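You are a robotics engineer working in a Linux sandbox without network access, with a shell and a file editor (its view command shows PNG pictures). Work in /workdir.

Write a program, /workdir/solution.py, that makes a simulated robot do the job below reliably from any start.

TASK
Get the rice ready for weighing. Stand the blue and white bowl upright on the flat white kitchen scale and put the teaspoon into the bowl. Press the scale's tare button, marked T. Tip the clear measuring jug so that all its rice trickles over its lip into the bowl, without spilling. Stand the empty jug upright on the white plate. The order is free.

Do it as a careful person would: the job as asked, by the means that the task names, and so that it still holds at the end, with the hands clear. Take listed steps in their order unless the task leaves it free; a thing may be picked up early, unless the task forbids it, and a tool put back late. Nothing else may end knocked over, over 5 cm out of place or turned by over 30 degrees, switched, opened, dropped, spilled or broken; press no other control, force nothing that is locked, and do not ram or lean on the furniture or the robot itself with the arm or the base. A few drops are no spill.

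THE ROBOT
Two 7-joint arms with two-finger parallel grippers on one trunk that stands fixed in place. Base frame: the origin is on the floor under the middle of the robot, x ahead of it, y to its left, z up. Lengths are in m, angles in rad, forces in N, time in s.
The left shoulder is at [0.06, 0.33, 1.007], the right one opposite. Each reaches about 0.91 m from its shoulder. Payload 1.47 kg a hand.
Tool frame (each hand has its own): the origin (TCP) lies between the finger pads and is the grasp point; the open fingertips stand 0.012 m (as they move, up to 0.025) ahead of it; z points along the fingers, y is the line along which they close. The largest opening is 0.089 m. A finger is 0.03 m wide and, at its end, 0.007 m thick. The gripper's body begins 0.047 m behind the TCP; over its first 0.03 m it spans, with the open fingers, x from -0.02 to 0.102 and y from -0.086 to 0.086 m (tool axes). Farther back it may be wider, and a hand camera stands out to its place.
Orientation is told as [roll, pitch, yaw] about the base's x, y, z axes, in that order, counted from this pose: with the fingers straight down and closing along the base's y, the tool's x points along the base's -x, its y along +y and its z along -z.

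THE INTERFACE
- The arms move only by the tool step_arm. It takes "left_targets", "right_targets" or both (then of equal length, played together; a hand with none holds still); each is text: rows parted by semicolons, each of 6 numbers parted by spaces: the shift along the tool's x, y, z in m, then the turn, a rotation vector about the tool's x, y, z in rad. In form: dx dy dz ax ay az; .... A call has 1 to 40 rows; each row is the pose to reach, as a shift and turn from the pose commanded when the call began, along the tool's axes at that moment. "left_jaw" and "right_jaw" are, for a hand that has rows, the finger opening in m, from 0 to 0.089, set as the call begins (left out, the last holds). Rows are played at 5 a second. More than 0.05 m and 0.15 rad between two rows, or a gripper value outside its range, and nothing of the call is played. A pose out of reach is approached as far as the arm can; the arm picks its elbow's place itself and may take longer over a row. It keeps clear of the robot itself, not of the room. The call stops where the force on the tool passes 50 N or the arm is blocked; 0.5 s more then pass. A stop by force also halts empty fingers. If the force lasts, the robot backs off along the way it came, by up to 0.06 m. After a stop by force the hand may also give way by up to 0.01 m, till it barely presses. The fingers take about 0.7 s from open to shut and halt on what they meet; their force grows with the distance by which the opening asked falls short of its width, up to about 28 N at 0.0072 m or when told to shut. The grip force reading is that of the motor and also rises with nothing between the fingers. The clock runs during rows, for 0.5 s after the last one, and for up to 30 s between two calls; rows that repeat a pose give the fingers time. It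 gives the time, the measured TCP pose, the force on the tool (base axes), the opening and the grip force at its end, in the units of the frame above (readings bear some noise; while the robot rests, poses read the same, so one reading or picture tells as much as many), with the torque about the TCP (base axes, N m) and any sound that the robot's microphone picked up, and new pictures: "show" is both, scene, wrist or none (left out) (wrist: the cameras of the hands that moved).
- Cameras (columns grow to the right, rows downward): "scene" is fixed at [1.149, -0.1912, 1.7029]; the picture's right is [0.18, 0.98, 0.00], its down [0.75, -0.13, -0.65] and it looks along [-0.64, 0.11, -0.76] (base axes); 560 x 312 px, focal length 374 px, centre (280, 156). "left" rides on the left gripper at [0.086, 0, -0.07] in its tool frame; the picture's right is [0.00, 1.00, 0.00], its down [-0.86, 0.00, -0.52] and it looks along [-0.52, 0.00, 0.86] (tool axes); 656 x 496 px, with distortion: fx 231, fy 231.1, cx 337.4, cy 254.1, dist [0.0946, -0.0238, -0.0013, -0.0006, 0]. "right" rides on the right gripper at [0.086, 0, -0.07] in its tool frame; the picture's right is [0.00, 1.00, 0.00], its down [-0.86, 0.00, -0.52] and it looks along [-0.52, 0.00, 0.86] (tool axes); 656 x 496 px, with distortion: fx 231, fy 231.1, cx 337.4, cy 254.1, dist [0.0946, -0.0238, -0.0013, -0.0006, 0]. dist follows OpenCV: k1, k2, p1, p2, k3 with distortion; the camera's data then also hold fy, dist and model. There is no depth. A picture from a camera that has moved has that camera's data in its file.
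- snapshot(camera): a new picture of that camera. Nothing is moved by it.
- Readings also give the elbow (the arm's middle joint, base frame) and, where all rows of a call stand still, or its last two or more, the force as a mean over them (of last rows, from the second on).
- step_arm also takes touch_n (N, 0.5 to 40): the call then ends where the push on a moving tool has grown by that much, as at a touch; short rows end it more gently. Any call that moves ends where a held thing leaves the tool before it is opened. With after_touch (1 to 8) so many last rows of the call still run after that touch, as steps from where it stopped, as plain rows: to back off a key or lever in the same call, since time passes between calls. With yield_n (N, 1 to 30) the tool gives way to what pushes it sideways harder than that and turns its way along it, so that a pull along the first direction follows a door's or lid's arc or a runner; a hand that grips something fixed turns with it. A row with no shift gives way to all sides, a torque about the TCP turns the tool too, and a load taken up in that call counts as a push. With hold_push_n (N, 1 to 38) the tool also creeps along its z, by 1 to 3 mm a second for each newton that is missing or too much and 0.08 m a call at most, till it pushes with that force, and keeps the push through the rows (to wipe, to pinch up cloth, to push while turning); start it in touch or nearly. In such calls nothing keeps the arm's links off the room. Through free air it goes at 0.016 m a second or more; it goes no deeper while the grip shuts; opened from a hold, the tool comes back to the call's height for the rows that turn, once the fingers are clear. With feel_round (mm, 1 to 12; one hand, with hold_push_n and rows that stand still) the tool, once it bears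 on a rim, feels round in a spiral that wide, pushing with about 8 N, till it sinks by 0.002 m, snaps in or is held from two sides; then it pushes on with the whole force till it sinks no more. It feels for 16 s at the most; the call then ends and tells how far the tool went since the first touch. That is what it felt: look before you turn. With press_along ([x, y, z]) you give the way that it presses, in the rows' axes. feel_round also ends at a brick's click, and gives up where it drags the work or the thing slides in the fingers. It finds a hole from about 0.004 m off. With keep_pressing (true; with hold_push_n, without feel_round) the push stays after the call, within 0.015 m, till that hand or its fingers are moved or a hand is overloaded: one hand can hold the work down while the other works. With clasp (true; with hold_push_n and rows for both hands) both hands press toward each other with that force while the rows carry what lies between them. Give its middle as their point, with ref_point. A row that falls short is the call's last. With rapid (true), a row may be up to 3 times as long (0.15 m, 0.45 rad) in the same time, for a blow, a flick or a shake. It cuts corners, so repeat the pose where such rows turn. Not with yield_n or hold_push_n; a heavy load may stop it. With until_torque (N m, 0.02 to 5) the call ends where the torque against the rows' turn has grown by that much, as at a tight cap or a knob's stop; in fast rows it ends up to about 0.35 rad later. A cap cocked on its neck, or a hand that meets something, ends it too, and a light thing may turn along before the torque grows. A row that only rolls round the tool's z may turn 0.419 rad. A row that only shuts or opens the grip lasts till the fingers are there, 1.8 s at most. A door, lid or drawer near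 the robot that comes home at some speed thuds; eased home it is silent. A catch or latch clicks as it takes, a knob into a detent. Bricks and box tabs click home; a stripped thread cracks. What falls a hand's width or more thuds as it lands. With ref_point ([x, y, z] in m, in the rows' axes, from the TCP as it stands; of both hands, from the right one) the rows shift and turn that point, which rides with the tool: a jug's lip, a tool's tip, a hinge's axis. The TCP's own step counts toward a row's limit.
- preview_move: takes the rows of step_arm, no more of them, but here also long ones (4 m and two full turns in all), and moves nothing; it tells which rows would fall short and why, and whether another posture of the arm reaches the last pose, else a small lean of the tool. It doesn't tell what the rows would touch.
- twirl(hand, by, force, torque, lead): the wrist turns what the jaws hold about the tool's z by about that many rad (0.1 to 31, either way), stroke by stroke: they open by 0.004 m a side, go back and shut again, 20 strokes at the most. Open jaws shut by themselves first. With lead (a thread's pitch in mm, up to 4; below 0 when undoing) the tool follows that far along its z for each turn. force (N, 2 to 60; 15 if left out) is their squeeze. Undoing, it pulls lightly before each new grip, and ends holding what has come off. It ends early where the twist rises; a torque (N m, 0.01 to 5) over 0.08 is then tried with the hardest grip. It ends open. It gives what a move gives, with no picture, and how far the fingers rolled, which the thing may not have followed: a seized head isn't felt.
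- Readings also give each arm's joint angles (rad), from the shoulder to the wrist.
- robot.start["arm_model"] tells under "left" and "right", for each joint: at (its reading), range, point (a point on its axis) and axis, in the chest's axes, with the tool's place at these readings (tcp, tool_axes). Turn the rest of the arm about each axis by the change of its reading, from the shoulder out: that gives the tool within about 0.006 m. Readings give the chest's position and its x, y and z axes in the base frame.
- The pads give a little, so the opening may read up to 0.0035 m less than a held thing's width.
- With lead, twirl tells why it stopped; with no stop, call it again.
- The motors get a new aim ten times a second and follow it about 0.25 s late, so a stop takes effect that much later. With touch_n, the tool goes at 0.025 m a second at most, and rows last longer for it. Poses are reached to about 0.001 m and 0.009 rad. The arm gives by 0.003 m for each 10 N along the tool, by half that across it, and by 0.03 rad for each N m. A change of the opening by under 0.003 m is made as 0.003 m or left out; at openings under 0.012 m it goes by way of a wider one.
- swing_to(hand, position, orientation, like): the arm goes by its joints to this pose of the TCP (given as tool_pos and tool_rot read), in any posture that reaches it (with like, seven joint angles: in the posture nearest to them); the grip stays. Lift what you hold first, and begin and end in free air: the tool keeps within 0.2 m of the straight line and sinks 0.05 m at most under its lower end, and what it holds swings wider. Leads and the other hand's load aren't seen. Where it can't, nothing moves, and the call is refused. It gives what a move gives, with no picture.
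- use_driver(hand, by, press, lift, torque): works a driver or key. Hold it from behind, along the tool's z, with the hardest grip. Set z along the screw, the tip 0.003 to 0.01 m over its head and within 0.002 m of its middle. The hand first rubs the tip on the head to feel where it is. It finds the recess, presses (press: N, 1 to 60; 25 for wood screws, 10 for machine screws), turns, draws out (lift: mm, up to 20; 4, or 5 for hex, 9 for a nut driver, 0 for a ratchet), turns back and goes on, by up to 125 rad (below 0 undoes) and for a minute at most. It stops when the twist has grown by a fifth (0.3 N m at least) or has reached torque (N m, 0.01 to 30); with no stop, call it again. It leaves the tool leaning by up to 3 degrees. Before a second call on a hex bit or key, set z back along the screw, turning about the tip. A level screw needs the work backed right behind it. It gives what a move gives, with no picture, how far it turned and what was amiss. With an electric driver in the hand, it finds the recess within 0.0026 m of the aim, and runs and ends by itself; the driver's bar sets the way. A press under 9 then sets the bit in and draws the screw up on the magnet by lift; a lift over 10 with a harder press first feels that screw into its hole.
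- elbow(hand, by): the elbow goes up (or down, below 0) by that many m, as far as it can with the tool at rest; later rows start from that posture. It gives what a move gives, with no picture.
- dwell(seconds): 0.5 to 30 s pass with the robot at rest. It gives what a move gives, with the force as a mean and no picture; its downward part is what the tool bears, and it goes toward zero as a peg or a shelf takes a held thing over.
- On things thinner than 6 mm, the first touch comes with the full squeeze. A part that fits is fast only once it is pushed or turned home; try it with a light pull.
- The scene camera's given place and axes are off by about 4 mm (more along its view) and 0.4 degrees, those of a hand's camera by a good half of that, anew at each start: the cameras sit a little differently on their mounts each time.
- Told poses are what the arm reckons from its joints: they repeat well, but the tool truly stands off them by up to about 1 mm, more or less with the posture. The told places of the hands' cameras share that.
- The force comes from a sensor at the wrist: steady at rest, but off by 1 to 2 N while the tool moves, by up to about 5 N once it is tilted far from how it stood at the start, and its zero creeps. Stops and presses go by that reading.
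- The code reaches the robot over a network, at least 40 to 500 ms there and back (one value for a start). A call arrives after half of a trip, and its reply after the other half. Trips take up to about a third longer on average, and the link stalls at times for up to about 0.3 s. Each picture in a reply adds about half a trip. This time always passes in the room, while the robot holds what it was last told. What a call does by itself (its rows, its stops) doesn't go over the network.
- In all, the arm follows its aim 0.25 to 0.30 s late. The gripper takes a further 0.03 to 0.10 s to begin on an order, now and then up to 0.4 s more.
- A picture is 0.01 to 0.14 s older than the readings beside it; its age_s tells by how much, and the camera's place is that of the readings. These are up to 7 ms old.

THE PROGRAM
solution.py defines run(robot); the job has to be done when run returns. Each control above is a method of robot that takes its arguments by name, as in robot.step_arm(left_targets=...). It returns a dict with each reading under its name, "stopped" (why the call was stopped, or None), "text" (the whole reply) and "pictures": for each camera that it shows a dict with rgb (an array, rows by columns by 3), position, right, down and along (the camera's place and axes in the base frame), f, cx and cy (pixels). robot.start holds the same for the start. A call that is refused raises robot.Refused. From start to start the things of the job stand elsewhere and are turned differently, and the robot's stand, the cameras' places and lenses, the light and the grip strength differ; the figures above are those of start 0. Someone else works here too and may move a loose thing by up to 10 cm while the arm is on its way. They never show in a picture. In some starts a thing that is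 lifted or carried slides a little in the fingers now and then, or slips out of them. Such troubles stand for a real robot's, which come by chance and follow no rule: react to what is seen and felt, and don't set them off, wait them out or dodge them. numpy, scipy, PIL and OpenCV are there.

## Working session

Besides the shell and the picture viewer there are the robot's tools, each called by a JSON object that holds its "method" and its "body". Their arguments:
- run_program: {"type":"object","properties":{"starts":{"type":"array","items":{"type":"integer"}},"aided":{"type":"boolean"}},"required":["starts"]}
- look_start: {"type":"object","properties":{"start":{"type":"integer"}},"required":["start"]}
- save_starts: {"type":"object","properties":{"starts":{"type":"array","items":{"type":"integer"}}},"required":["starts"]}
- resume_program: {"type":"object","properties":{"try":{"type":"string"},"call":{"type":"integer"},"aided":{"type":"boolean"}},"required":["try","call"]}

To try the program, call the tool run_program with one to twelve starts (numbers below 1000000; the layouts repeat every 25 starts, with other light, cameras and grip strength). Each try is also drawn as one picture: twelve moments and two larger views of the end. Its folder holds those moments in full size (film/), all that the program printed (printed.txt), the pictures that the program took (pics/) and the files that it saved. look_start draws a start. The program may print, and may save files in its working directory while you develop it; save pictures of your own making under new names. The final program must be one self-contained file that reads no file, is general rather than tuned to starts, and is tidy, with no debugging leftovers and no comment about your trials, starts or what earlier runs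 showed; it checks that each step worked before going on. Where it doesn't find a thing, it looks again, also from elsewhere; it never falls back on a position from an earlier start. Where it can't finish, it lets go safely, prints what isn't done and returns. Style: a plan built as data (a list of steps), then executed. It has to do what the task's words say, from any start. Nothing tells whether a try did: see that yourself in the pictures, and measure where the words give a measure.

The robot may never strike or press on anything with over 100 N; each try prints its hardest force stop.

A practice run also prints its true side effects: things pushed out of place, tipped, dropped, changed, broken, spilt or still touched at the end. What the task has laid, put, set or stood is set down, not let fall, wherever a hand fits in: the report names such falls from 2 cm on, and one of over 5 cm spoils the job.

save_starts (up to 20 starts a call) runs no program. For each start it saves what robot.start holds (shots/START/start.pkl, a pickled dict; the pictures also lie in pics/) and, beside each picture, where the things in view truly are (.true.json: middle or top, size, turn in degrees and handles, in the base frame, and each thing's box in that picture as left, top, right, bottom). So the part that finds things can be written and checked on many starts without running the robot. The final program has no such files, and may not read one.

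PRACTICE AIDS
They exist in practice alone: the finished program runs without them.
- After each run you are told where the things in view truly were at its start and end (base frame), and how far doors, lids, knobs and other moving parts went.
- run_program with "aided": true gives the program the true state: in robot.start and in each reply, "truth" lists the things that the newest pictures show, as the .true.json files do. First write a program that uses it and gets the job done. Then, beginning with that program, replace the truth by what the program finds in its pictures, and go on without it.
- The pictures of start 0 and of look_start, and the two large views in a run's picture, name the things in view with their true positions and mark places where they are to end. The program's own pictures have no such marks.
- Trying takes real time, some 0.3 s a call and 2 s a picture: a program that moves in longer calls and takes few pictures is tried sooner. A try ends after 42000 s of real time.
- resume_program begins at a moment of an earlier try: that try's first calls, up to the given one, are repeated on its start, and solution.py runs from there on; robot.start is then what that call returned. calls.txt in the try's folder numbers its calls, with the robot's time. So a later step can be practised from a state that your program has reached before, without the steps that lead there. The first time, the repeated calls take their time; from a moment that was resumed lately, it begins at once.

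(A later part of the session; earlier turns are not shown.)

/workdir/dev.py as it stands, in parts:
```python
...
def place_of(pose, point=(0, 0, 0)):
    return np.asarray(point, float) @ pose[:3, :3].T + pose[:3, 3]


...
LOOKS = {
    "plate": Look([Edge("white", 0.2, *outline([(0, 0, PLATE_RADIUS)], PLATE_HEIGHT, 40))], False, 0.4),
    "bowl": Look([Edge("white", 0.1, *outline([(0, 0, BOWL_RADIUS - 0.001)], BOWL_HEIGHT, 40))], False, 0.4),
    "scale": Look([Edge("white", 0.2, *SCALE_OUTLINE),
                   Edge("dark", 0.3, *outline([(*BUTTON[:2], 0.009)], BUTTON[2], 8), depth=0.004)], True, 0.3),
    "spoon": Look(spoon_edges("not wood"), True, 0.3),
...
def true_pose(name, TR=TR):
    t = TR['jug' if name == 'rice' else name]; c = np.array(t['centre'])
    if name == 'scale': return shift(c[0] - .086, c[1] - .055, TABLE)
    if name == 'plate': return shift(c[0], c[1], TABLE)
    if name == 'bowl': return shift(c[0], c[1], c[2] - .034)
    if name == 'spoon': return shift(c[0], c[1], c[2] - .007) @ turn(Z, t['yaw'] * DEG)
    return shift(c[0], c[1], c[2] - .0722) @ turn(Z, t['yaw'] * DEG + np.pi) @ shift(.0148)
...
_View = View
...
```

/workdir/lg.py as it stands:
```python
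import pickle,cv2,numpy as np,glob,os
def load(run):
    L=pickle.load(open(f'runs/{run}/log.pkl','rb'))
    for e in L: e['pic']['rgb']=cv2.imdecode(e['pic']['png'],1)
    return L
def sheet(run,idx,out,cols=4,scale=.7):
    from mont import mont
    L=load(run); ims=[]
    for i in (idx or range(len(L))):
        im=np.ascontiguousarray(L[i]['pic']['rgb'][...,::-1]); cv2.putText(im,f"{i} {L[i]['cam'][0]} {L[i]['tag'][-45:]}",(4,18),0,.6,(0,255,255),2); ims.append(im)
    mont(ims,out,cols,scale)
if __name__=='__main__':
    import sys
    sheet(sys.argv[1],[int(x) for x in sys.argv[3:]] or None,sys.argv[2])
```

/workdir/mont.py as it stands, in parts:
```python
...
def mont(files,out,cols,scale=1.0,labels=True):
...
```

```bash
cd /workdir; ls runs/007_start0 runs/007_start0/film; cat runs/007_start0/calls.txt | sed -n 30,50p | cut -c1-300; cut -c1-200 runs/007_start4/trace.txt | grep -v 'travel p' | sed -n 10,200p
```

```text
runs/007_start0:
calls.txt
film
film.png
log.pkl
matches.pkl
pics
printed.txt
solution.py
trace.txt

runs/007_start0/film:
00_0s.png
01_7s.png
02_28s.png
03_34s.png
04_41s.png
05_55s.png
06_61s.png
07_73s.png
08_81s.png
09_87s.png
10_106s.png
11_112s.png
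30 69.0 s swing_to
31 69.3 s snapshot
32 73.0 s swing_to
33 73.5 s snapshot
34 76.6 s step_arm
35 76.8 s snapshot
36 80.5 s step_arm
37 82.3 s step_arm
38 85.4 s step_arm
39 87.3 s step_arm
40 89.3 s step_arm
41 91.1 s step_arm
42 94.3 s swing_to
43 94.6 s snapshot
44 97.5 s swing_to
45 97.8 s snapshot
46 98.3 s snapshot
47 106.4 s swing_to
48 106.7 s snapshot
49 109.3 s swing_to
50 109.7 s snapshot
   match rice 0.79 [0.79] cpu 0.0 at [ 0.636 -0.168  0.76 ] 0 ERR [0.7 3.4 0.2] -0.0
   match spoon 0.62 [0.61, 0.61, 0.67, 0.65] cpu 2.4 at [ 0.404 -0.01   0.76 ] 55 ERR [3.  3.5 0. ] -0.7
   match spoon 0.73 [0.75, 0.72, 0.72, 0.73] cpu 2.5 at [ 0.404 -0.009  0.76 ] 57 ERR [3.5 5.  0. ] 1.0
   pic 2 right locate_jug/view_from_above 
   pic 3 right locate_jug/view_from_above 
   match jug 0.54 [0.49, 0.49, 0.8] cpu 1.5 at [ 0.637 -0.174  0.76 ] 43 ERR [ 2.2 -1.6  0.2] 0.5
   pic 4 left move_bowl/locate/view_from_above 
   match bowl 0.88 [0.88] cpu 0.0 at [0.507 0.408 0.76 ] 0 ERR [ 0.5 -1.   0. ] 0.0
   pic 5 left move_bowl/take/approach/make_sure 
   match bowl 0.88 [0.88] cpu 0.0 at [0.506 0.408 0.76 ] 0 ERR [-0.5 -1.   0. ] 0.0
36.3 l move_bowl/take/approach/move p[0.4128, 0.3914, 0.8915] f[0.3, 0.2, -1.0] m[-0.02, -0.01, -0.02] g0.0399 q[-0.2, -0.48, 0.04, 2.85, 0.03, 0.44, 1.55]  
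   pic 6 left move_bowl/take/approach/make_sure 
   match bowl 0.88 [0.88] cpu 0.0 at [0.507 0.408 0.76 ] 0 ERR [ 0.  -1.5  0. ] 0.0
40.8 l move_bowl/take/feel p[0.4357, 0.3951, 0.8267] f[0.2, 0.2, -1.1] m[-0.04, -0.03, -0.02] g0.0399 q[-0.22, -0.17, 0.05, 2.83, 0.03, 0.14, 1.55]  
42.7 l move_bowl/take/set_jaw p[0.4355, 0.3949, 0.8262] f[-0.2, -0.3, -1.0] m[-0.03, 0.13, -0.04] g0.0123 q[-0.22, -0.16, 0.05, 2.83, 0.03, 0.15, 1.55]  bowl [0.509, 0.41, 0.794] y-36.0 t0 inhand [0.0
44.6 l move_bowl/carry/move p[0.4358, 0.3956, 0.8718] f[0.3, 0.1, -4.4] m[-0.06, 0.22, -0.02] g0.0123 q[-0.21, -0.32, 0.05, 2.79, 0.04, 0.35, 1.55]  bowl [0.509, 0.411, 0.84] y-36.0 t0 inhand [0.002 0
48.9 l move_bowl/carry/move p[0.5386, 0.0559, 0.8718] f[0.4, -0.3, -4.4] m[0.13, 0.22, 0.0] g0.0123 q[0.13, 0.22, 0.39, 2.2, -0.21, 0.4, 1.72]  bowl [0.605, 0.02, 0.841] y-76.0 t1 inhand [0.002 0.061 
   pic 7 left move_bowl 
   pic 8 right move_bowl 
52.7 l move_bowl/set_down/feel p[0.5387, 0.0562, 0.8437] f[0.1, -0.5, -3.4] m[0.1, 0.11, 0.0] g0.0123 q[0.16, 0.29, 0.35, 2.21, -0.26, 0.34, 1.76] ["stopped in row 8 (left hand): the force on the tool
54.6 l move_bowl/set_down/let_go/set_jaw p[0.5386, 0.0563, 0.8436] f[0.2, -0.1, -1.2] m[-0.02, -0.02, -0.01] g0.0395 q[0.16, 0.29, 0.35, 2.21, -0.26, 0.34, 1.76]  
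56.9 l move_bowl/set_down/let_go/move p[0.519, 0.0675, 0.9098] f[0.4, -0.1, -1.1] m[-0.03, 0.0, -0.02] g0.0395 q[0.09, 0.08, 0.43, 2.25, -0.07, 0.48, 1.62]  
59.0 l look_at_bowl/locate/view_from_above/travel/rise/move p[0.5192, 0.0675, 1.0207] f[0.0, -0.3, -1.1] m[0.0, -0.06, 0.01] g0.0395 q[0.09, -0.07, 0.42, 2.07, 0.04, 0.8, 1.54]  
60.9 l look_at_bowl/locate/view_from_above/travel/set_jaw p[0.5191, 0.0675, 1.0203] f[0.1, -0.4, -1.1] m[0.02, -0.04, 0.01] g0.0889 q[0.09, -0.07, 0.42, 2.07, 0.04, 0.8, 1.54]  
   pic 9 left look_at_bowl/locate/view_from_above 
   match bowl 0.33 NO [0.33] cpu 0.0 at [0.602 0.018 0.778] 0 ERR [-3.5 -2.5  0. ] 0.0
   pic 10 left look_at_bowl/locate/search/overview 
   pic 11 right look_at_bowl/locate/search/overview 
   match bowl 0.71 [0.71] cpu 0.1 at [0.606 0.02  0.778] 0 ERR [ 0.  -1.5  0. ] 0.0
   match bowl 0.84 [0.84] cpu 0.1 at [0.608 0.024 0.778] 0 ERR [2.  2.5 0. ] 0.0
   pic 12 left move_spoon/locate/view_from_above 
   match spoon 0.67 [0.7, 0.69, 0.67, 0.67] cpu 0.3 at [ 0.404 -0.012  0.76 ] 56 ERR [2.5 2.5 0. ] 0.2
   pic 13 left move_spoon/take/approach/make_sure 
   match spoon 0.75 [0.74, 0.74, 0.77, 0.78] cpu 0.0 at [ 0.404 -0.012  0.76 ] 56 ERR [2.5 2.  0. ] 0.2
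79.0 l move_spoon/take/approach/move p[0.3962, -0.0218, 0.8465] f[0.0, 0.0, 0.0] m[0.0, -0.01, 0.0] g0.028 q[0.79, 0.22, 0.02, 2.14, -0.01, 0.78, -1.35]  
   pic 14 left move_spoon/take/approach/make_sure 
   match spoon 0.75 [0.72, 0.77, 0.84, 0.79] cpu 0.0 at [ 0.402 -0.011  0.76 ] 55 ERR [1.5 3.  0. ] -0.6
83.1 l move_spoon/take/feel p[0.3961, -0.0216, 0.7861] f[0.1, 0.2, -0.1] m[-0.03, 0.01, 0.0] g0.028 q[0.78, 0.34, 0.03, 2.17, -0.0, 0.63, -1.36]  spoon [0.459, -0.092, 0.767] y65.0 t13 FREE
84.9 l move_spoon/take/set_jaw p[0.3961, -0.0216, 0.7865] f[0.0, 0.0, -0.1] m[-0.01, 0.0, 0.0] g0.0 q[0.78, 0.34, 0.03, 2.17, -0.0, 0.63, -1.36]  
## put the teaspoon into the bowl: the spoon is not in the fingers
86.6 l recover/let_go/set_jaw p[0.3961, -0.0216, 0.7865] f[0.0, 0.0, -0.1] m[-0.01, 0.0, 0.0] g0.028 q[0.78, 0.34, 0.03, 2.17, -0.0, 0.63, -1.36]  
89.5 l recover/let_go/move p[0.3959, -0.021, 0.8459] f[0.1, 0.2, -0.2] m[-0.03, 0.0, -0.01] g0.028 q[0.77, 0.22, 0.04, 2.14, -0.0, 0.78, -1.37]  
91.8 l move_spoon/locate/view_from_above/travel/rise/move p[0.3948, -0.021, 1.0208] f[0.3, -0.1, -0.1] m[0.01, 0.03, -0.01] g0.028 q[0.74, 0.02, 0.06, 1.86, 0.0, 1.25, -1.37]  
93.8 l move_spoon/locate/view_from_above/travel/set_jaw p[0.3947, -0.021, 1.0202] f[0.1, 0.0, -0.1] m[0.0, 0.0, 0.0] g0.0889 q[0.74, 0.02, 0.06, 1.86, 0.0, 1.26, -1.37]  
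   pic 15 left move_spoon/locate/view_from_above 
   match spoon 0.66 [0.66, 0.65, 0.68, 0.7] cpu 0.3 at [ 0.462 -0.087  0.76 ] 66 ERR [2.8 4.7 0. ] 1.0
   pic 16 left move_spoon/take/approach/make_sure 
   match spoon 0.72 [0.72, 0.71, 0.75, 0.74] cpu 0.0 at [ 0.461 -0.089  0.76 ] 66 ERR [2.3 3.2 0. ] 1.0
103.6 l move_spoon/take/approach/move p[0.4561, -0.1, 0.8467] f[0.1, 0.1, 0.0] m[-0.01, 0.01, -0.01] g0.0283 q[0.77, 0.51, 0.06, 1.71, -0.04, 0.92, -1.14]  
   pic 17 left move_spoon/take/approach/make_sure 
   match spoon 0.74 [0.72, 0.72, 0.81, 0.81] cpu 0.1 at [ 0.461 -0.089  0.76 ] 67 ERR [1.8 2.7 0. ] 2.2
107.8 l move_spoon/take/feel p[0.4558, -0.101, 0.7866] f[0.3, 0.1, -0.2] m[-0.02, 0.03, 0.0] g0.0283 q[0.8, 0.61, 0.03, 1.74, -0.03, 0.8, -1.12]  
109.7 l move_spoon/take/set_jaw p[0.4557, -0.1011, 0.7865] f[0.1, 0.1, -0.2] m[-0.02, 0.02, 0.0] g0.0073 q[0.8, 0.61, 0.03, 1.74, -0.03, 0.8, -1.12]  
112.3 l move_spoon/carry/move p[0.4575, -0.0972, 0.9129] f[0.3, 0.0, -0.4] m[-0.02, 0.03, 0.0] g0.0073 q[0.77, 0.43, 0.06, 1.63, -0.02, 1.08, -1.15]  spoon [0.462, -0.089, 0.894] y64.0 t12 inhand [-0.
115.7 l move_spoon/carry/move p[0.6199, 0.0023, 0.9502] f[-0.1, -0.8, -1.6] m[-0.01, -0.05, 0.03] g0.0073 q[0.48, 0.34, -0.01, 1.83, 0.58, 0.56, -1.01]  spoon [0.623, 0.001, 0.93] y118.0 t36 inhand [-
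   pic 18 left move_spoon 
118.5 l move_spoon/carry/move p[0.6202, 0.0038, 0.8717] f[0.2, -0.6, -1.3] m[-0.02, -0.01, 0.0] g0.0073 q[0.44, 0.46, 0.06, 1.87, 0.69, 0.41, -1.14]  spoon [0.623, 0.003, 0.851] y118.0 t35 inhand [-0.
120.8 l move_spoon/set_down/feel p[0.6195, 0.0021, 0.8461] f[0.2, -0.7, -1.1] m[-0.03, -0.02, 0.0] g0.0073 q[0.42, 0.51, 0.1, 1.88, 0.72, 0.36, -1.19] ["stopped in row 7 (left hand): the force on the 
122.6 l move_spoon/set_down/let_go/set_jaw p[0.6197, 0.0021, 0.8461] f[0.2, -0.5, -1.3] m[-0.05, -0.02, -0.01] g0.028 q[0.42, 0.51, 0.1, 1.88, 0.72, 0.36, -1.19]  
124.7 l move_spoon/set_down/let_go/move p[0.6031, 0.0304, 0.897] f[0.3, -0.6, -1.3] m[-0.03, -0.01, -0.01] g0.028 q[0.4, 0.34, 0.07, 1.98, 0.68, 0.44, -1.16]  
126.8 l look_into_bowl/view_from_above/travel/rise/move p[0.6036, 0.0309, 1.0196] f[0.4, -0.4, -1.4] m[-0.06, -0.01, -0.02] g0.028 q[0.42, 0.18, 0.01, 1.84, 0.48, 0.71, -0.93]  
128.8 l look_into_bowl/view_from_above/travel/set_jaw p[0.6034, 0.0309, 1.0202] f[0.3, -0.5, -1.2] m[-0.04, -0.02, -0.01] g0.0886 q[0.41, 0.18, 0.01, 1.84, 0.48, 0.71, -0.93]  
   pic 19 left look_into_bowl/view_from_above 
   match bowl 0.38 NO [0.38] cpu 0.0 at [0.602 0.019 0.778] 0 ERR [-3.5 -2.   0. ] 0.0
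   pic 20 left look_into_bowl/search/overview 
   pic 21 right look_into_bowl/search/overview 
   match bowl 0.69 [0.69] cpu 0.1 at [0.605 0.02  0.778] 0 ERR [-1.  -0.5  0. ] 0.0
   match bowl 0.81 [0.81] cpu 0.0 at [0.608 0.024 0.778] 0 ERR [2.  2.5 0. ] 0.0
   spoon_bearing -55 truth {'name': 'teaspoon', 'centre': [0.623, 0.001, 0.825], 'size': [0.14, 0.029, 0.014], 'yaw': 117.0, 'tilt': 36, 'foot_top_z': [0.777, 0.872], 'handles': [[0.631, -0.013, 0.835
   pic 22 left press_tare/approach/make_sure 
   match scale 0.55 [0.51, 0.64] cpu 0.0 at [0.62  0.018 0.76 ] 0 ERR [ 0.5 -2.   0. ] 0.5
141.4 l press_tare/approach/move p[0.6976, 0.0913, 0.832] f[0.2, -0.4, -0.9] m[-0.01, 0.0, -0.01] g0.0 q[0.23, 0.69, 0.07, 1.56, 0.48, 0.66, 0.35]  
   pic 23 left press_tare/approach/make_sure 
   match scale 0.68 [0.67, 0.72] cpu 0.0 at [0.62 0.02 0.76] -0 ERR [0.5 0.5 0. ] -0.3
143.7 l press_tare/move p[0.7048, 0.0804, 0.8167] f[0.0, -0.5, -0.6] m[0.02, -0.02, 0.01] g0.0 q[0.24, 0.75, 0.08, 1.5, 0.47, 0.66, 0.34]  
145.5 l press_tare/feel p[0.7055, 0.0799, 0.8023] f[-1.4, 0.2, 2.9] m[0.06, 0.04, 0.01] g0.0 q[0.24, 0.78, 0.08, 1.5, 0.48, 0.63, 0.34] ['heard: click'] scale [0.706, 0.075, 0.777] yNone tNone inhand 
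147.0 l press_tare/move p[0.7036, 0.0807, 0.8147] f[0.2, -0.4, -0.9] m[-0.01, 0.0, -0.01] g0.0 q[0.24, 0.75, 0.07, 1.51, 0.47, 0.65, 0.36]  scale [0.706, 0.075, 0.779] yNone tNone inhand [-0.    -0.00
149.7 l pour/take_jug/locate_jug/view_from_above/park/travel/rise/move p[0.7032, 0.0814, 1.021] f[0.1, -0.5, -0.7] m[0.02, 0.0, 0.0] g0.0 q[0.26, 0.55, 0.02, 1.26, 0.36, 1.09, 0.55]  
151.8 l pour/take_jug/locate_jug/view_from_above/park/travel/set_jaw p[0.7031, 0.0811, 1.0207] f[0.2, -0.5, -0.9] m[0.01, -0.01, 0.0] g0.0889 q[0.26, 0.55, 0.02, 1.26, 0.36, 1.09, 0.55]  
   pic 24 right pour/take_jug/locate_jug/view_from_above 
   pic 25 right pour/take_jug/locate_jug/view_from_above 
   match jug 0.53 [0.48, 0.49, 0.8] cpu 1.5 at [ 0.638 -0.172  0.76 ] 44 ERR [ 2.7 -0.6  0.2] 0.5
   pic 26 right pour/take_jug/turn_jug/take/approach/make_sure 
   match jug 0.55 [0.5, 0.5, 0.79] cpu 0.1 at [ 0.638 -0.173  0.76 ] 44 ERR [ 3.2 -1.1  0.2] 0.9
166.9 r pour/take_jug/turn_jug/take/approach/move p[0.5859, -0.1352, 0.9685] f[0.2, 0.2, 0.2] m[-0.04, 0.02, -0.01] g0.0357 q[0.33, 0.28, 0.05, 1.7, -0.08, 1.13, -0.53]  
   pic 27 right pour/take_jug/turn_jug/take/approach/make_sure 
   match jug 0.32 [0.26, 0.22, 0.78] cpu 0.1 at [ 0.639 -0.172  0.76 ] 32 ERR [ 4.2 -0.1  0.2] -11.3
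## pour the rice into the bowl: the jug is no longer where it was seen
169.3 r pour/take_jug/locate_jug/view_from_above/travel/rise/move p[0.5856, -0.1352, 1.0202] f[0.2, 0.4, -0.2] m[-0.07, 0.03, -0.01] g0.0357 q[0.33, 0.26, 0.06, 1.58, -0.08, 1.27, -0.54]  
171.3 r pour/take_jug/locate_jug/view_from_above/travel/set_jaw p[0.5856, -0.1351, 1.0202] f[0.2, 0.4, 0.2] m[-0.05, 0.04, -0.02] g0.0889 q[0.33, 0.26, 0.06, 1.58, -0.08, 1.27, -0.54]  
   pic 28 right pour/take_jug/locate_jug/view_from_above 
   pic 29 right pour/take_jug/locate_jug/view_from_above 
   match jug 0.55 [0.51, 0.5, 0.81] cpu 1.3 at [ 0.636 -0.173  0.76 ] 44 ERR [ 1.7 -1.1  0.2] 0.6
   pic 30 right pour/take_jug/turn_jug/take/approach/make_sure 
   match jug 0.53 [0.48, 0.48, 0.78] cpu 0.1 at [ 0.636 -0.173  0.76 ] 44 ERR [ 1.7 -1.1  0.2] 1.0
182.7 r pour/take_jug/turn_jug/take/approach/move p[0.5845, -0.1353, 0.9689] f[0.2, 0.4, 0.0] m[-0.07, 0.03, -0.01] g0.0357 q[0.33, 0.27, 0.05, 1.7, -0.08, 1.13, -0.52]  
   pic 31 right pour/take_jug/turn_jug/take/approach/make_sure 
   match jug 0.31 [0.26, 0.22, 0.75] cpu 0.1 at [ 0.638 -0.17   0.76 ] 33 ERR [3.2 2.4 0.2] -10.0
## pour the rice into the bowl: the jug is no longer where it was seen
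185.1 r pour/take_jug/locate_jug/view_from_above/travel/rise/move p[0.5842, -0.1353, 1.0205] f[0.4, 0.3, 0.0] m[-0.04, 0.04, -0.02] g0.0357 q[0.33, 0.25, 0.06, 1.59, -0.08, 1.27, -0.53]  
187.0 r pour/take_jug/locate_jug/view_from_above/travel/set_jaw p[0.5843, -0.1354, 1.0202] f[0.3, 0.3, 0.0] m[-0.04, 0.05, -0.02] g0.0889 q[0.33, 0.25, 0.06, 1.58, -0.08, 1.27, -0.53]  
   pic 32 right pour/take_jug/locate_jug/view_from_above 
   pic 33 right pour/take_jug/locate_jug/view_from_above 
   match jug 0.54 [0.5, 0.48, 0.79] cpu 1.3 at [ 0.636 -0.174  0.76 ] 43 ERR [ 1.7 -1.6  0.2] 0.3
   pic 34 right pour/take_jug/turn_jug/take/approach/make_sure 
   match jug 0.55 [0.5, 0.51, 0.77] cpu 0.1 at [ 0.638 -0.172  0.76 ] 44 ERR [ 3.2 -0.6  0.2] 0.7
198.2 r pour/take_jug/turn_jug/take/approach/move p[0.5865, -0.134, 0.9684] f[0.2, 0.4, 0.2] m[-0.07, 0.03, -0.01] g0.036 q[0.33, 0.28, 0.05, 1.7, -0.08, 1.13, -0.52]  
   pic 35 right pour/take_jug/turn_jug/take/approach/make_sure 
   match jug 0.32 [0.25, 0.22, 0.79] cpu 0.1 at [ 0.639 -0.172  0.76 ] 31 ERR [ 4.2 -0.1  0.2] -11.6
## pour the rice into the bowl: the jug is no longer where it was seen
200.7 r pour/take_jug/locate_jug/view_from_above/travel/rise/move p[0.5862, -0.1335, 1.0199] f[0.1, 0.3, -0.1] m[-0.04, 0.02, -0.01] g0.036 q[0.33, 0.25, 0.06, 1.58, -0.07, 1.26, -0.53]  
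203.4 r pour/take_jug/locate_jug/view_from_above/travel/set_jaw p[0.5874, -0.1329, 1.02] f[0.2, 0.2, 0.0] m[-0.03, 0.02, -0.01] g0.0889 q[0.33, 0.26, 0.06, 1.57, -0.07, 1.27, -0.53]  
   pic 36 right pour/take_jug/locate_jug/view_from_above 
   pic 37 right pour/take_jug/locate_jug/view_from_above 
   match jug 0.53 [0.48, 0.48, 0.79] cpu 1.4 at [ 0.636 -0.173  0.76 ] 43 ERR [ 1.2 -1.1  0.2] 0.3
   pic 38 right pour/take_jug/turn_jug/take/approach/make_sure 
   match jug 0.54 [0.49, 0.49, 0.79] cpu 0.1 at [ 0.636 -0.173  0.76 ] 45 ERR [ 1.7 -1.1  0.2] 1.6
214.5 r pour/take_jug/turn_jug/take/approach/move p[0.5851, -0.1356, 0.9691] f[0.2, 0.5, 0.1] m[-0.08, 0.03, -0.01] g0.0357 q[0.33, 0.27, 0.05, 1.7, -0.08, 1.13, -0.55]  
   pic 39 right pour/take_jug/turn_jug/take/approach/make_sure 
   match jug 0.33 [0.28, 0.23, 0.77] cpu 0.1 at [ 0.638 -0.17   0.76 ] 33 ERR [2.7 2.4 0.2] -9.9
## pour the rice into the bowl: the jug is no longer where it was seen
217.0 r pour/take_jug/locate_jug/view_from_above/travel/rise/move p[0.5844, -0.1362, 1.0196] f[0.1, 0.4, -0.1] m[-0.06, 0.02, -0.01] g0.0357 q[0.33, 0.25, 0.06, 1.58, -0.07, 1.27, -0.55]  
218.9 r pour/take_jug/locate_jug/view_from_above/travel/set_jaw p[0.5846, -0.1361, 1.0197] f[0.2, 0.3, -0.2] m[-0.05, 0.03, -0.02] g0.0889 q[0.33, 0.25, 0.06, 1.58, -0.07, 1.27, -0.55]  
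   pic 40 right pour/take_jug/locate_jug/view_from_above 
   pic 41 right pour/take_jug/locate_jug/view_from_above 
   match jug 0.52 [0.47, 0.47, 0.79] cpu 1.4 at [ 0.636 -0.172  0.76 ] 43 ERR [ 1.7 -0.6  0.2] -0.0
   pic 42 right pour/take_jug/turn_jug/take/approach/make_sure 
   match jug 0.54 [0.5, 0.5, 0.78] cpu 0.1 at [ 0.638 -0.172  0.76 ] 43 ERR [ 3.2 -0.6  0.2] 0.4
231.8 r pour/take_jug/turn_jug/take/approach/move p[0.586, -0.133, 0.9693] f[0.4, 0.4, 0.0] m[-0.05, 0.05, -0.02] g0.0364 q[0.33, 0.28, 0.05, 1.69, -0.08, 1.14, -0.51]  
   pic 43 right pour/take_jug/turn_jug/take/approach/make_sure 
   match jug 0.29 NO [0.29, 0.17, 0.79] cpu 0.1 at [ 0.638 -0.17   0.76 ] 34 ERR [2.7 1.9 0.2] -9.4
## pour the rice into the bowl: the jug is no longer where it was seen
## Not done: pour the rice into the bowl
## Not done: stand the jug on the plate
## Not done: take the hands clear
```

View /workdir/runs/007_start0/film.png

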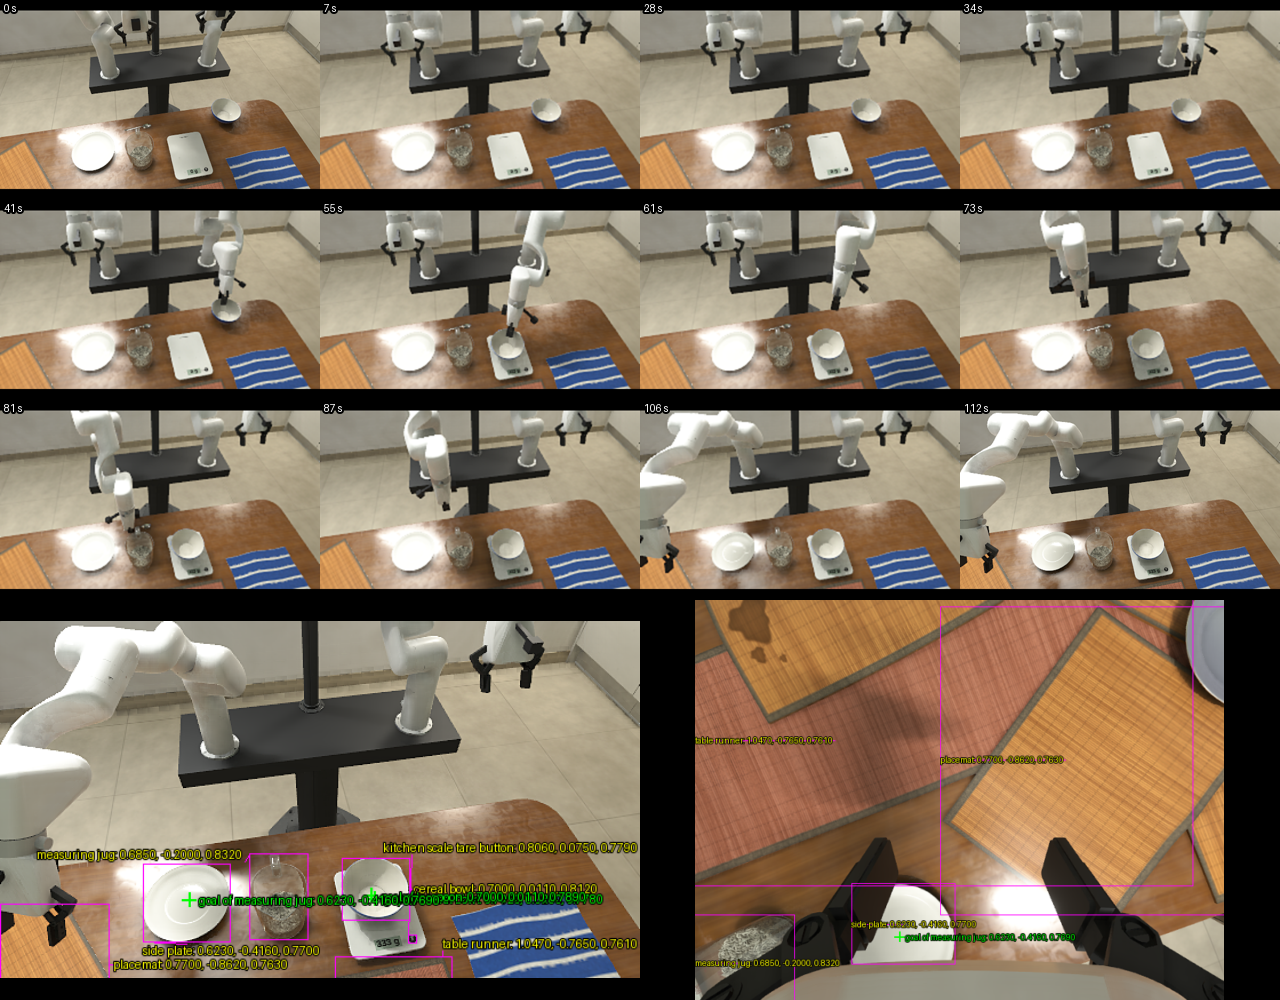

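```bash
cd /workdir; grep -n -B2 -A1 'no longer' runs/007_start5/trace.txt | cut -c1-200 | head -24; grep -n 'NO\|WRONG' runs/007_start{1,5}/trace.txt | cut -c1-170; cat ev.py ov.py mont.py
```

```text
99-   pic 24 right pour/take_jug/turn_jug/take/approach/make_sure 
100-   match jug 0.34 [0.33, 0.25, 0.72] cpu 0.1 at [ 0.542 -0.09   0.76 ] -172 ERR [ 2.5 -0.6  0.2] 20.0
101:## pour the rice into the bowl: the jug is no longer where it was seen
102-133.1 r pour/take_jug/locate_jug/view_from_above/travel/rise/move p[0.5667, -0.0307, 1.0202] f[-0.4, 0.3, 0.1] m[-0.03, -0.06, 0.01] g0.0359 q[0.5, 0.46, 0.07, 1.27, -0.07, 1.48, -2.16]  
--
113-   pic 28 right pour/take_jug/turn_jug/take/approach/make_sure 
114-   match jug 0.37 [0.3, 0.3, 0.73] cpu 0.1 at [ 0.54  -0.089  0.76 ] -174 ERR [0.5 0.9 0.2] 17.6
115:## pour the rice into the bowl: the jug is no longer where it was seen
116-150.4 r pour/take_jug/locate_jug/view_from_above/travel/rise/move p[0.5689, -0.0305, 1.0197] f[-0.1, 0.3, 0.0] m[-0.04, -0.02, 0.0] g0.0359 q[0.5, 0.46, 0.07, 1.26, -0.07, 1.48, -2.16]  
--
127-   pic 32 right pour/take_jug/turn_jug/take/approach/make_sure 
128-   match jug 0.36 [0.28, 0.34, 0.74] cpu 0.1 at [ 0.538 -0.091  0.76 ] -172 ERR [-1.5 -1.1  0.2] 20.1
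129:## pour the rice into the bowl: the jug is no longer where it was seen
130-167.8 r pour/take_jug/locate_jug/view_from_above/travel/rise/move p[0.5693, -0.03, 1.0195] f[0.0, 0.9, 0.2] m[-0.11, -0.02, 0.0] g0.0356 q[0.52, 0.47, 0.05, 1.25, -0.07, 1.48, -2.15]  
--
141-   pic 36 right pour/take_jug/turn_jug/take/approach/make_sure 
142-   match jug 0.35 [0.34, 0.26, 0.71] cpu 0.1 at [ 0.54  -0.089  0.76 ] -175 ERR [-0.   0.9  0.2] 17.3
143:## pour the rice into the bowl: the jug is no longer where it was seen
144-185.2 r pour/take_jug/locate_jug/view_from_above/travel/rise/move p[0.5685, -0.0317, 1.02] f[0.1, 0.4, 0.2] m[-0.05, -0.01, 0.01] g0.0356 q[0.51, 0.47, 0.05, 1.26, -0.06, 1.48, -2.15]  
--
155-   pic 40 right pour/take_jug/turn_jug/take/approach/make_sure 
156-   match jug 0.38 [0.33, 0.31, 0.72] cpu 0.1 at [ 0.539 -0.088  0.76 ] -175 ERR [-0.5  1.4  0.2] 17.0
157:## pour the rice into the bowl: the jug is no longer where it was seen
158-## Not done: pour the rice into the bowl
runs/007_start1/trace.txt:6:   match scale 0.78 [0.79, 0.77] cpu 2.5 at [0.666 0.062 0.76 ] 0 ERR [-4.  -7.5  0. ] 0.5 WRONG
runs/007_start1/trace.txt:7:   match plate 0.31 NO [0.31] cpu 0.1 at [0.678 0.063 0.76 ] 0 ERR [ -0.5 443.    0. ] 0.0
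runs/007_start1/trace.txt:10:   match bowl 0.40 [0.4] cpu 0.1 at [ 0.611 -0.001  0.778] 0 ERR [  -9. -405.   18.] 0.0 WRONG
runs/007_start1/trace.txt:14:   match spoon 0.70 [0.69, 0.71, 0.76, 0.7] cpu 2.5 at [0.452 0.22  0.76 ] -106 ERR [-1.5 -8.5  0. ] 0.5 WRONG
runs/007_start1/trace.txt:110:   match rice 0.19 NO [0.19] cpu 0.0 at [ 0.693 -0.111  0.892] 0 ERR [11.7 21.5  0.7] 0.0
runs/007_start1/trace.txt:116:   match plate 0.08 NO [0.08] cpu 0.0 at [ 0.568 -0.234  0.76 ] 0 ERR [-111.   145.5    0. ] 0.0
runs/007_start1/trace.txt:117:   match plate 0.36 NO [0.36] cpu 0.0 at [ 0.682 -0.381  0.76 ] 0 ERR [ 2.5 -1.   0. ] 0.0
runs/007_start1/trace.txt:119:   match plate 0.68 [0.68] cpu 0.0 at [ 0.697 -0.377  0.76 ] 0 ERR [18.  3.  0.] 0.0 WRONG
runs/007_start1/trace.txt:138:   match plate 0.08 NO [0.08] cpu 0.0 at [ 0.836 -0.233  0.76 ] 0 ERR [157.5 147.    0. ] 0.0
runs/007_start5/trace.txt:7:   match plate 0.29 NO [0.29] cpu 0.0 at [0.656 0.522 0.76 ] 0 ERR [ 58.5 845.5   0. ] 0.0
runs/007_start5/trace.txt:10:   match bowl 0.36 NO [0.36] cpu 0.0 at [0.656 0.044 0.778] 0 ERR [  24.5 -446.5   18. ] 0.0
runs/007_start5/trace.txt:14:   match spoon 0.47 [0.42, 0.49, 0.57, 0.56] cpu 2.6 at [ 0.832 -0.534  0.76 ] -57 ERR [ 313.5 -765.     0. ] -150.2 WRONG
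runs/007_start5/trace.txt:43:   match bowl 0.37 NO [0.37] cpu 0.0 at [0.702 0.12  0.778] 0 ERR [-2. -1.  0.] 0.0
runs/007_start5/trace.txt:71:   match bowl 0.37 NO [0.37] cpu 0.0 at [0.602 0.014 0.76 ] 0 ERR [-102.  -106.5  -18. ] 0.0
import sys,time,glob,os
from lg import *
import lg
from dev import *
import dev; print=dev._print
def tool(st,h):
    P=shift(*st[h+'_tool_pos']); P[:3,:3]=Rotation.from_euler('xyz',st[h+'_tool_rot']).as_matrix()@FINGERS_DOWN; return P
def load(run):
    L=lg.load(run); m={}
    for e in L:
        h=e['cam']
        if h not in m: m[h]=camera_on_tool(e['pic'],tool(e['st'],h)) if not os.environ.get('NOCAL') else np.array(CAMERA_ON_TOOL)
        e['mount']=m[h]
    return L
def view(e):
    balls=[]
    for h in ('left','right'):
        b=hand_balls(e['st'][h+'_finger_gap']); b[:,:3]=place_of(tool(e['st'],h),b[:,:3]); balls+=list(b)
    return View(e['pic'],place_of(tool(e['st'],e['cam']),e['mount']),balls)
def cases(L):
    for i,e in enumerate(L):
        t=e['tag']; nxt=L[i+1] if i+1<len(L) else None
        if t=='survey/overview' and e['cam']=='left':
            for n in ('scale','plate','bowl','rice','spoon'): yield i,n,[e,nxt],None
        if t.endswith('locate_jug/view_from_above') and nxt and nxt['tag']==t and L[i-1]['tag']!=t: yield i,'empty jug' if 'plate' in t else 'jug',[e,nxt],.14
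        if t.endswith('locate/view_from_above'): yield i,'spoon' if 'spoon' in t else 'bowl',[e],.14
        if t.endswith('approach'): yield i,'spoon' if 'spoon' in t else 'bowl' if 'bowl' in t else 'scale' if 'tare' in t else 'jug',[e],.03
        if t=='pour' and e['cam']=='left': yield i,'bowl',[e,nxt],.14
        if t=='move_jug' and e['cam']=='left': yield i,'plate',[e,nxt],.14
if __name__=='__main__':
  names=sys.argv[1].split(','); rng=np.random.default_rng(0); rows={}
  for run in sys.argv[2:]:
    L=load(run)
    for i,n,es,r in cases(L):
        if n not in names: continue
        T=true_pose(n.split()[-1],es[-1]['truth']); vs=[view(e) for e in es]; t0=time.time()
        area=WORKSPACE if r is None else around(shift(*rng.uniform(-.4*r,.4*r,2))@T,r)
        h=heading(T); turns=(h-.3,h+.3) if r==.03 else (-np.pi,np.pi)
        P,s=match(vs,LOOKS[n],area,T[2,3],turns); o,a=difference(T,P); dt=time.time()-t0
        parts=[round(float(edge_scores(vs,ed,np.array([[*P[:2,3],heading(P)]]),T[2,3],.002)[0]),2) for ed in LOOKS[n].edges]
        rows.setdefault((n,es[0]['tag'][-30:]),[]).append((s,o[0]*1e3,o[1]*1e3,wrap(heading(P)-h)/DEG*LOOKS[n].turns,f'{run[4:]}:{i}',parts))
  for k,v in sorted(rows.items()):
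    A=np.array([x[:4] for x in v]); d=np.hypot(A[:,1],A[:,2]); ok=d<(25 if k[0]=='rice' else 6)
    print(k,len(v),f'score {A[:,0].min():.2f}-{A[:,0].max():.2f} mean',A[ok,1:].mean(0).round(1),'rms',np.sqrt((A[ok,1:]**2).mean(0)).round(1))
    for x,g in zip(v,ok):
        if not g: print('     BAD',x[4],np.round(x[:4],2),x[5])
from ev import *
from geo import project
from mont import mont
def overlay(e,items,r=120,k=2.5,cue=None):
    v=view(e); p=dict(e['pic']); p['position']=v.origin.astype(float)
    c=project(p,place_of(items[0][1],items[0][0].edges[0].points).mean(0)*.5+.5*items[0][1][:3,3])
    src=p['rgb'][...,::-1].copy()
    if cue: f=v.cues[cue]; lo,hi=np.percentile(f,(3,97)); src=cv2.cvtColor(np.clip((f-lo)/(hi-lo)*255,0,255).astype(np.uint8),cv2.COLOR_GRAY2BGR)
    M=np.array([[k,0,k*(r-c[0])],[0,k,k*(r-c[1])]]); im=cv2.warpAffine(src,M,(int(2*r*k),)*2,flags=cv2.INTER_CUBIC)
    for (look,P),col in zip(items,[(0,255,0),(0,0,255)]):
        for ed in look.edges:
            for q in project(p,place_of(P,ed.points)): cv2.circle(im,tuple((M@[*q,1]).round().astype(int).tolist()),1,col,-1)
    return im
if __name__=='__main__':
    ims=[]
    for run,i,n,r in [('006_start7',22,'jug',100),('006_start7',23,'jug',190),('006_start16',19,'jug',100),('006_start16',15,'scale',150),('006_start7',17,'scale',100),('006_start7',0,'spoon',50),('006_start7',1,'spoon',50),('006_start16',33,'empty jug',100)]:
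        e=load(run)[i]; T=true_pose(n.split()[-1],e['truth']); ims.append(overlay(e,[(LOOKS[n],T)],r,235/r))
        print([round(float(edge_scores([view(e)],ed,np.array([[*T[:2,3],heading(T)]]),T[2,3],.002)[0]),2) for ed in LOOKS[n].edges])
    mont(ims,'v/a.png',4)
import sys,cv2,numpy as np
def mont(files,out,cols,scale=1.0,labels=True):
    ims=[cv2.imread(f) if isinstance(f,str) else f for f in files]
    h=max(i.shape[0] for i in ims);w=max(i.shape[1] for i in ims)
    rows=(len(ims)+cols-1)//cols
    M=np.zeros((rows*h,cols*w,3),np.uint8)
    for k,i in enumerate(ims):
        M[k//cols*h:k//cols*h+i.shape[0],k%cols*w:k%cols*w+i.shape[1]]=i
    if scale!=1: M=cv2.resize(M,None,fx=scale,fy=scale,interpolation=cv2.INTER_AREA if scale<1 else cv2.INTER_CUBIC)
    cv2.imwrite(out,M)
if __name__=='__main__':
    mont(sys.argv[4:],sys.argv[1],int(sys.argv[2]),float(sys.argv[3]))
```

```bash
cd /workdir; cat > ov.py <<'E'
"""ov.py out.png RUN:matchidx|RUN/pic[:name] ... overlay of found (red) and true (green) outlines"""
import sys,pickle,cv2,numpy as np
import dev; from dev import *
from lg import load
from mont import mont
_L={}
def L(run):
    if run not in _L:
        if len(_L)>2: _L.clear()
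        _L[run]=load(run)
    return _L[run]
def mkview(e): return dev._View(e['pic'],e.get('origin',e['pic']['position']),e.get('balls',()))
def proj(v,pts):
    c=(np.asarray(pts,float)-v.origin)@v.axes.T
    return cv2.projectPoints(c.reshape(-1,1,3),np.zeros(3),np.zeros(3),v.lens,v.distortion.astype(float))[0][:,0]
def draw(e,name,poses,zoom=None,cue=None):
    v=mkview(e); im=np.ascontiguousarray(e['pic']['rgb'][...,::-1]).copy()
    if cue: c=v.cues[cue]; im=cv2.cvtColor(np.uint8(np.clip((c-np.percentile(c,1))/(np.percentile(c,99.5)-np.percentile(c,1))*255,0,255)),cv2.COLOR_GRAY2BGR)
    im[v.hidden]=im[v.hidden]*0.6+np.array([80,0,0])
    allp=[proj(v,place_of(P,np.vstack([ed.points for ed in LOOKS[name].edges]))) for P in poses]
    if zoom:
        c=allp[0].mean(0); r=max(np.ptp(allp[0],axis=0).max()*.65,40); s=320/r
        im=cv2.warpAffine(im,np.array([[s,0,320-s*c[0]],[0,s,320-s*c[1]]]),(640,640),flags=cv2.INTER_CUBIC); allp=[(p-c)*s+320 for p in allp]
    for p,col in zip(allp,[(0,255,0),(0,0,255)]):
        for q in p: cv2.circle(im,tuple(np.int32(np.clip(q,-999,9999)).tolist()),2 if zoom else 1,col,-1)
    return im
if __name__=='__main__':
    ims=[]
    for a in sys.argv[2:]:
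        run,i,name,*o=a.split(':'); name=name.replace('_',' '); e=L(run)[int(i)]; n=name.split()[-1]
        poses=[true_pose(n,e['truth'])]+[m['pose'] for m in pickle.load(open(f'runs/{run}/matches.pkl','rb')) if int(i) in m['pics'] and m['name']==name][-1:]
        im=draw(e,name,poses,'f' not in o,next((x for x in o if len(x)>1),None)); cv2.putText(im,a,(4,18),0,.6,(0,255,255),2); ims.append(im)
    mont(ims,sys.argv[1],3 if len(ims)!=4 else 2,.75)
E
grep -n 'pic.*make_sure' runs/007_start5/trace.txt | tail -3; python ov.py v/a.png 007_start4:9:bowl 007_start4:19:bowl 007_start4:11:bowl 007_start4:26:jug 007_start4:27:jug 007_start5:24:jug
```

```text
141:   pic 36 right pour/take_jug/turn_jug/take/approach/make_sure 
152:   pic 39 right pour/take_jug/turn_jug/take/approach/make_sure 
155:   pic 40 right pour/take_jug/turn_jug/take/approach/make_sure 
```

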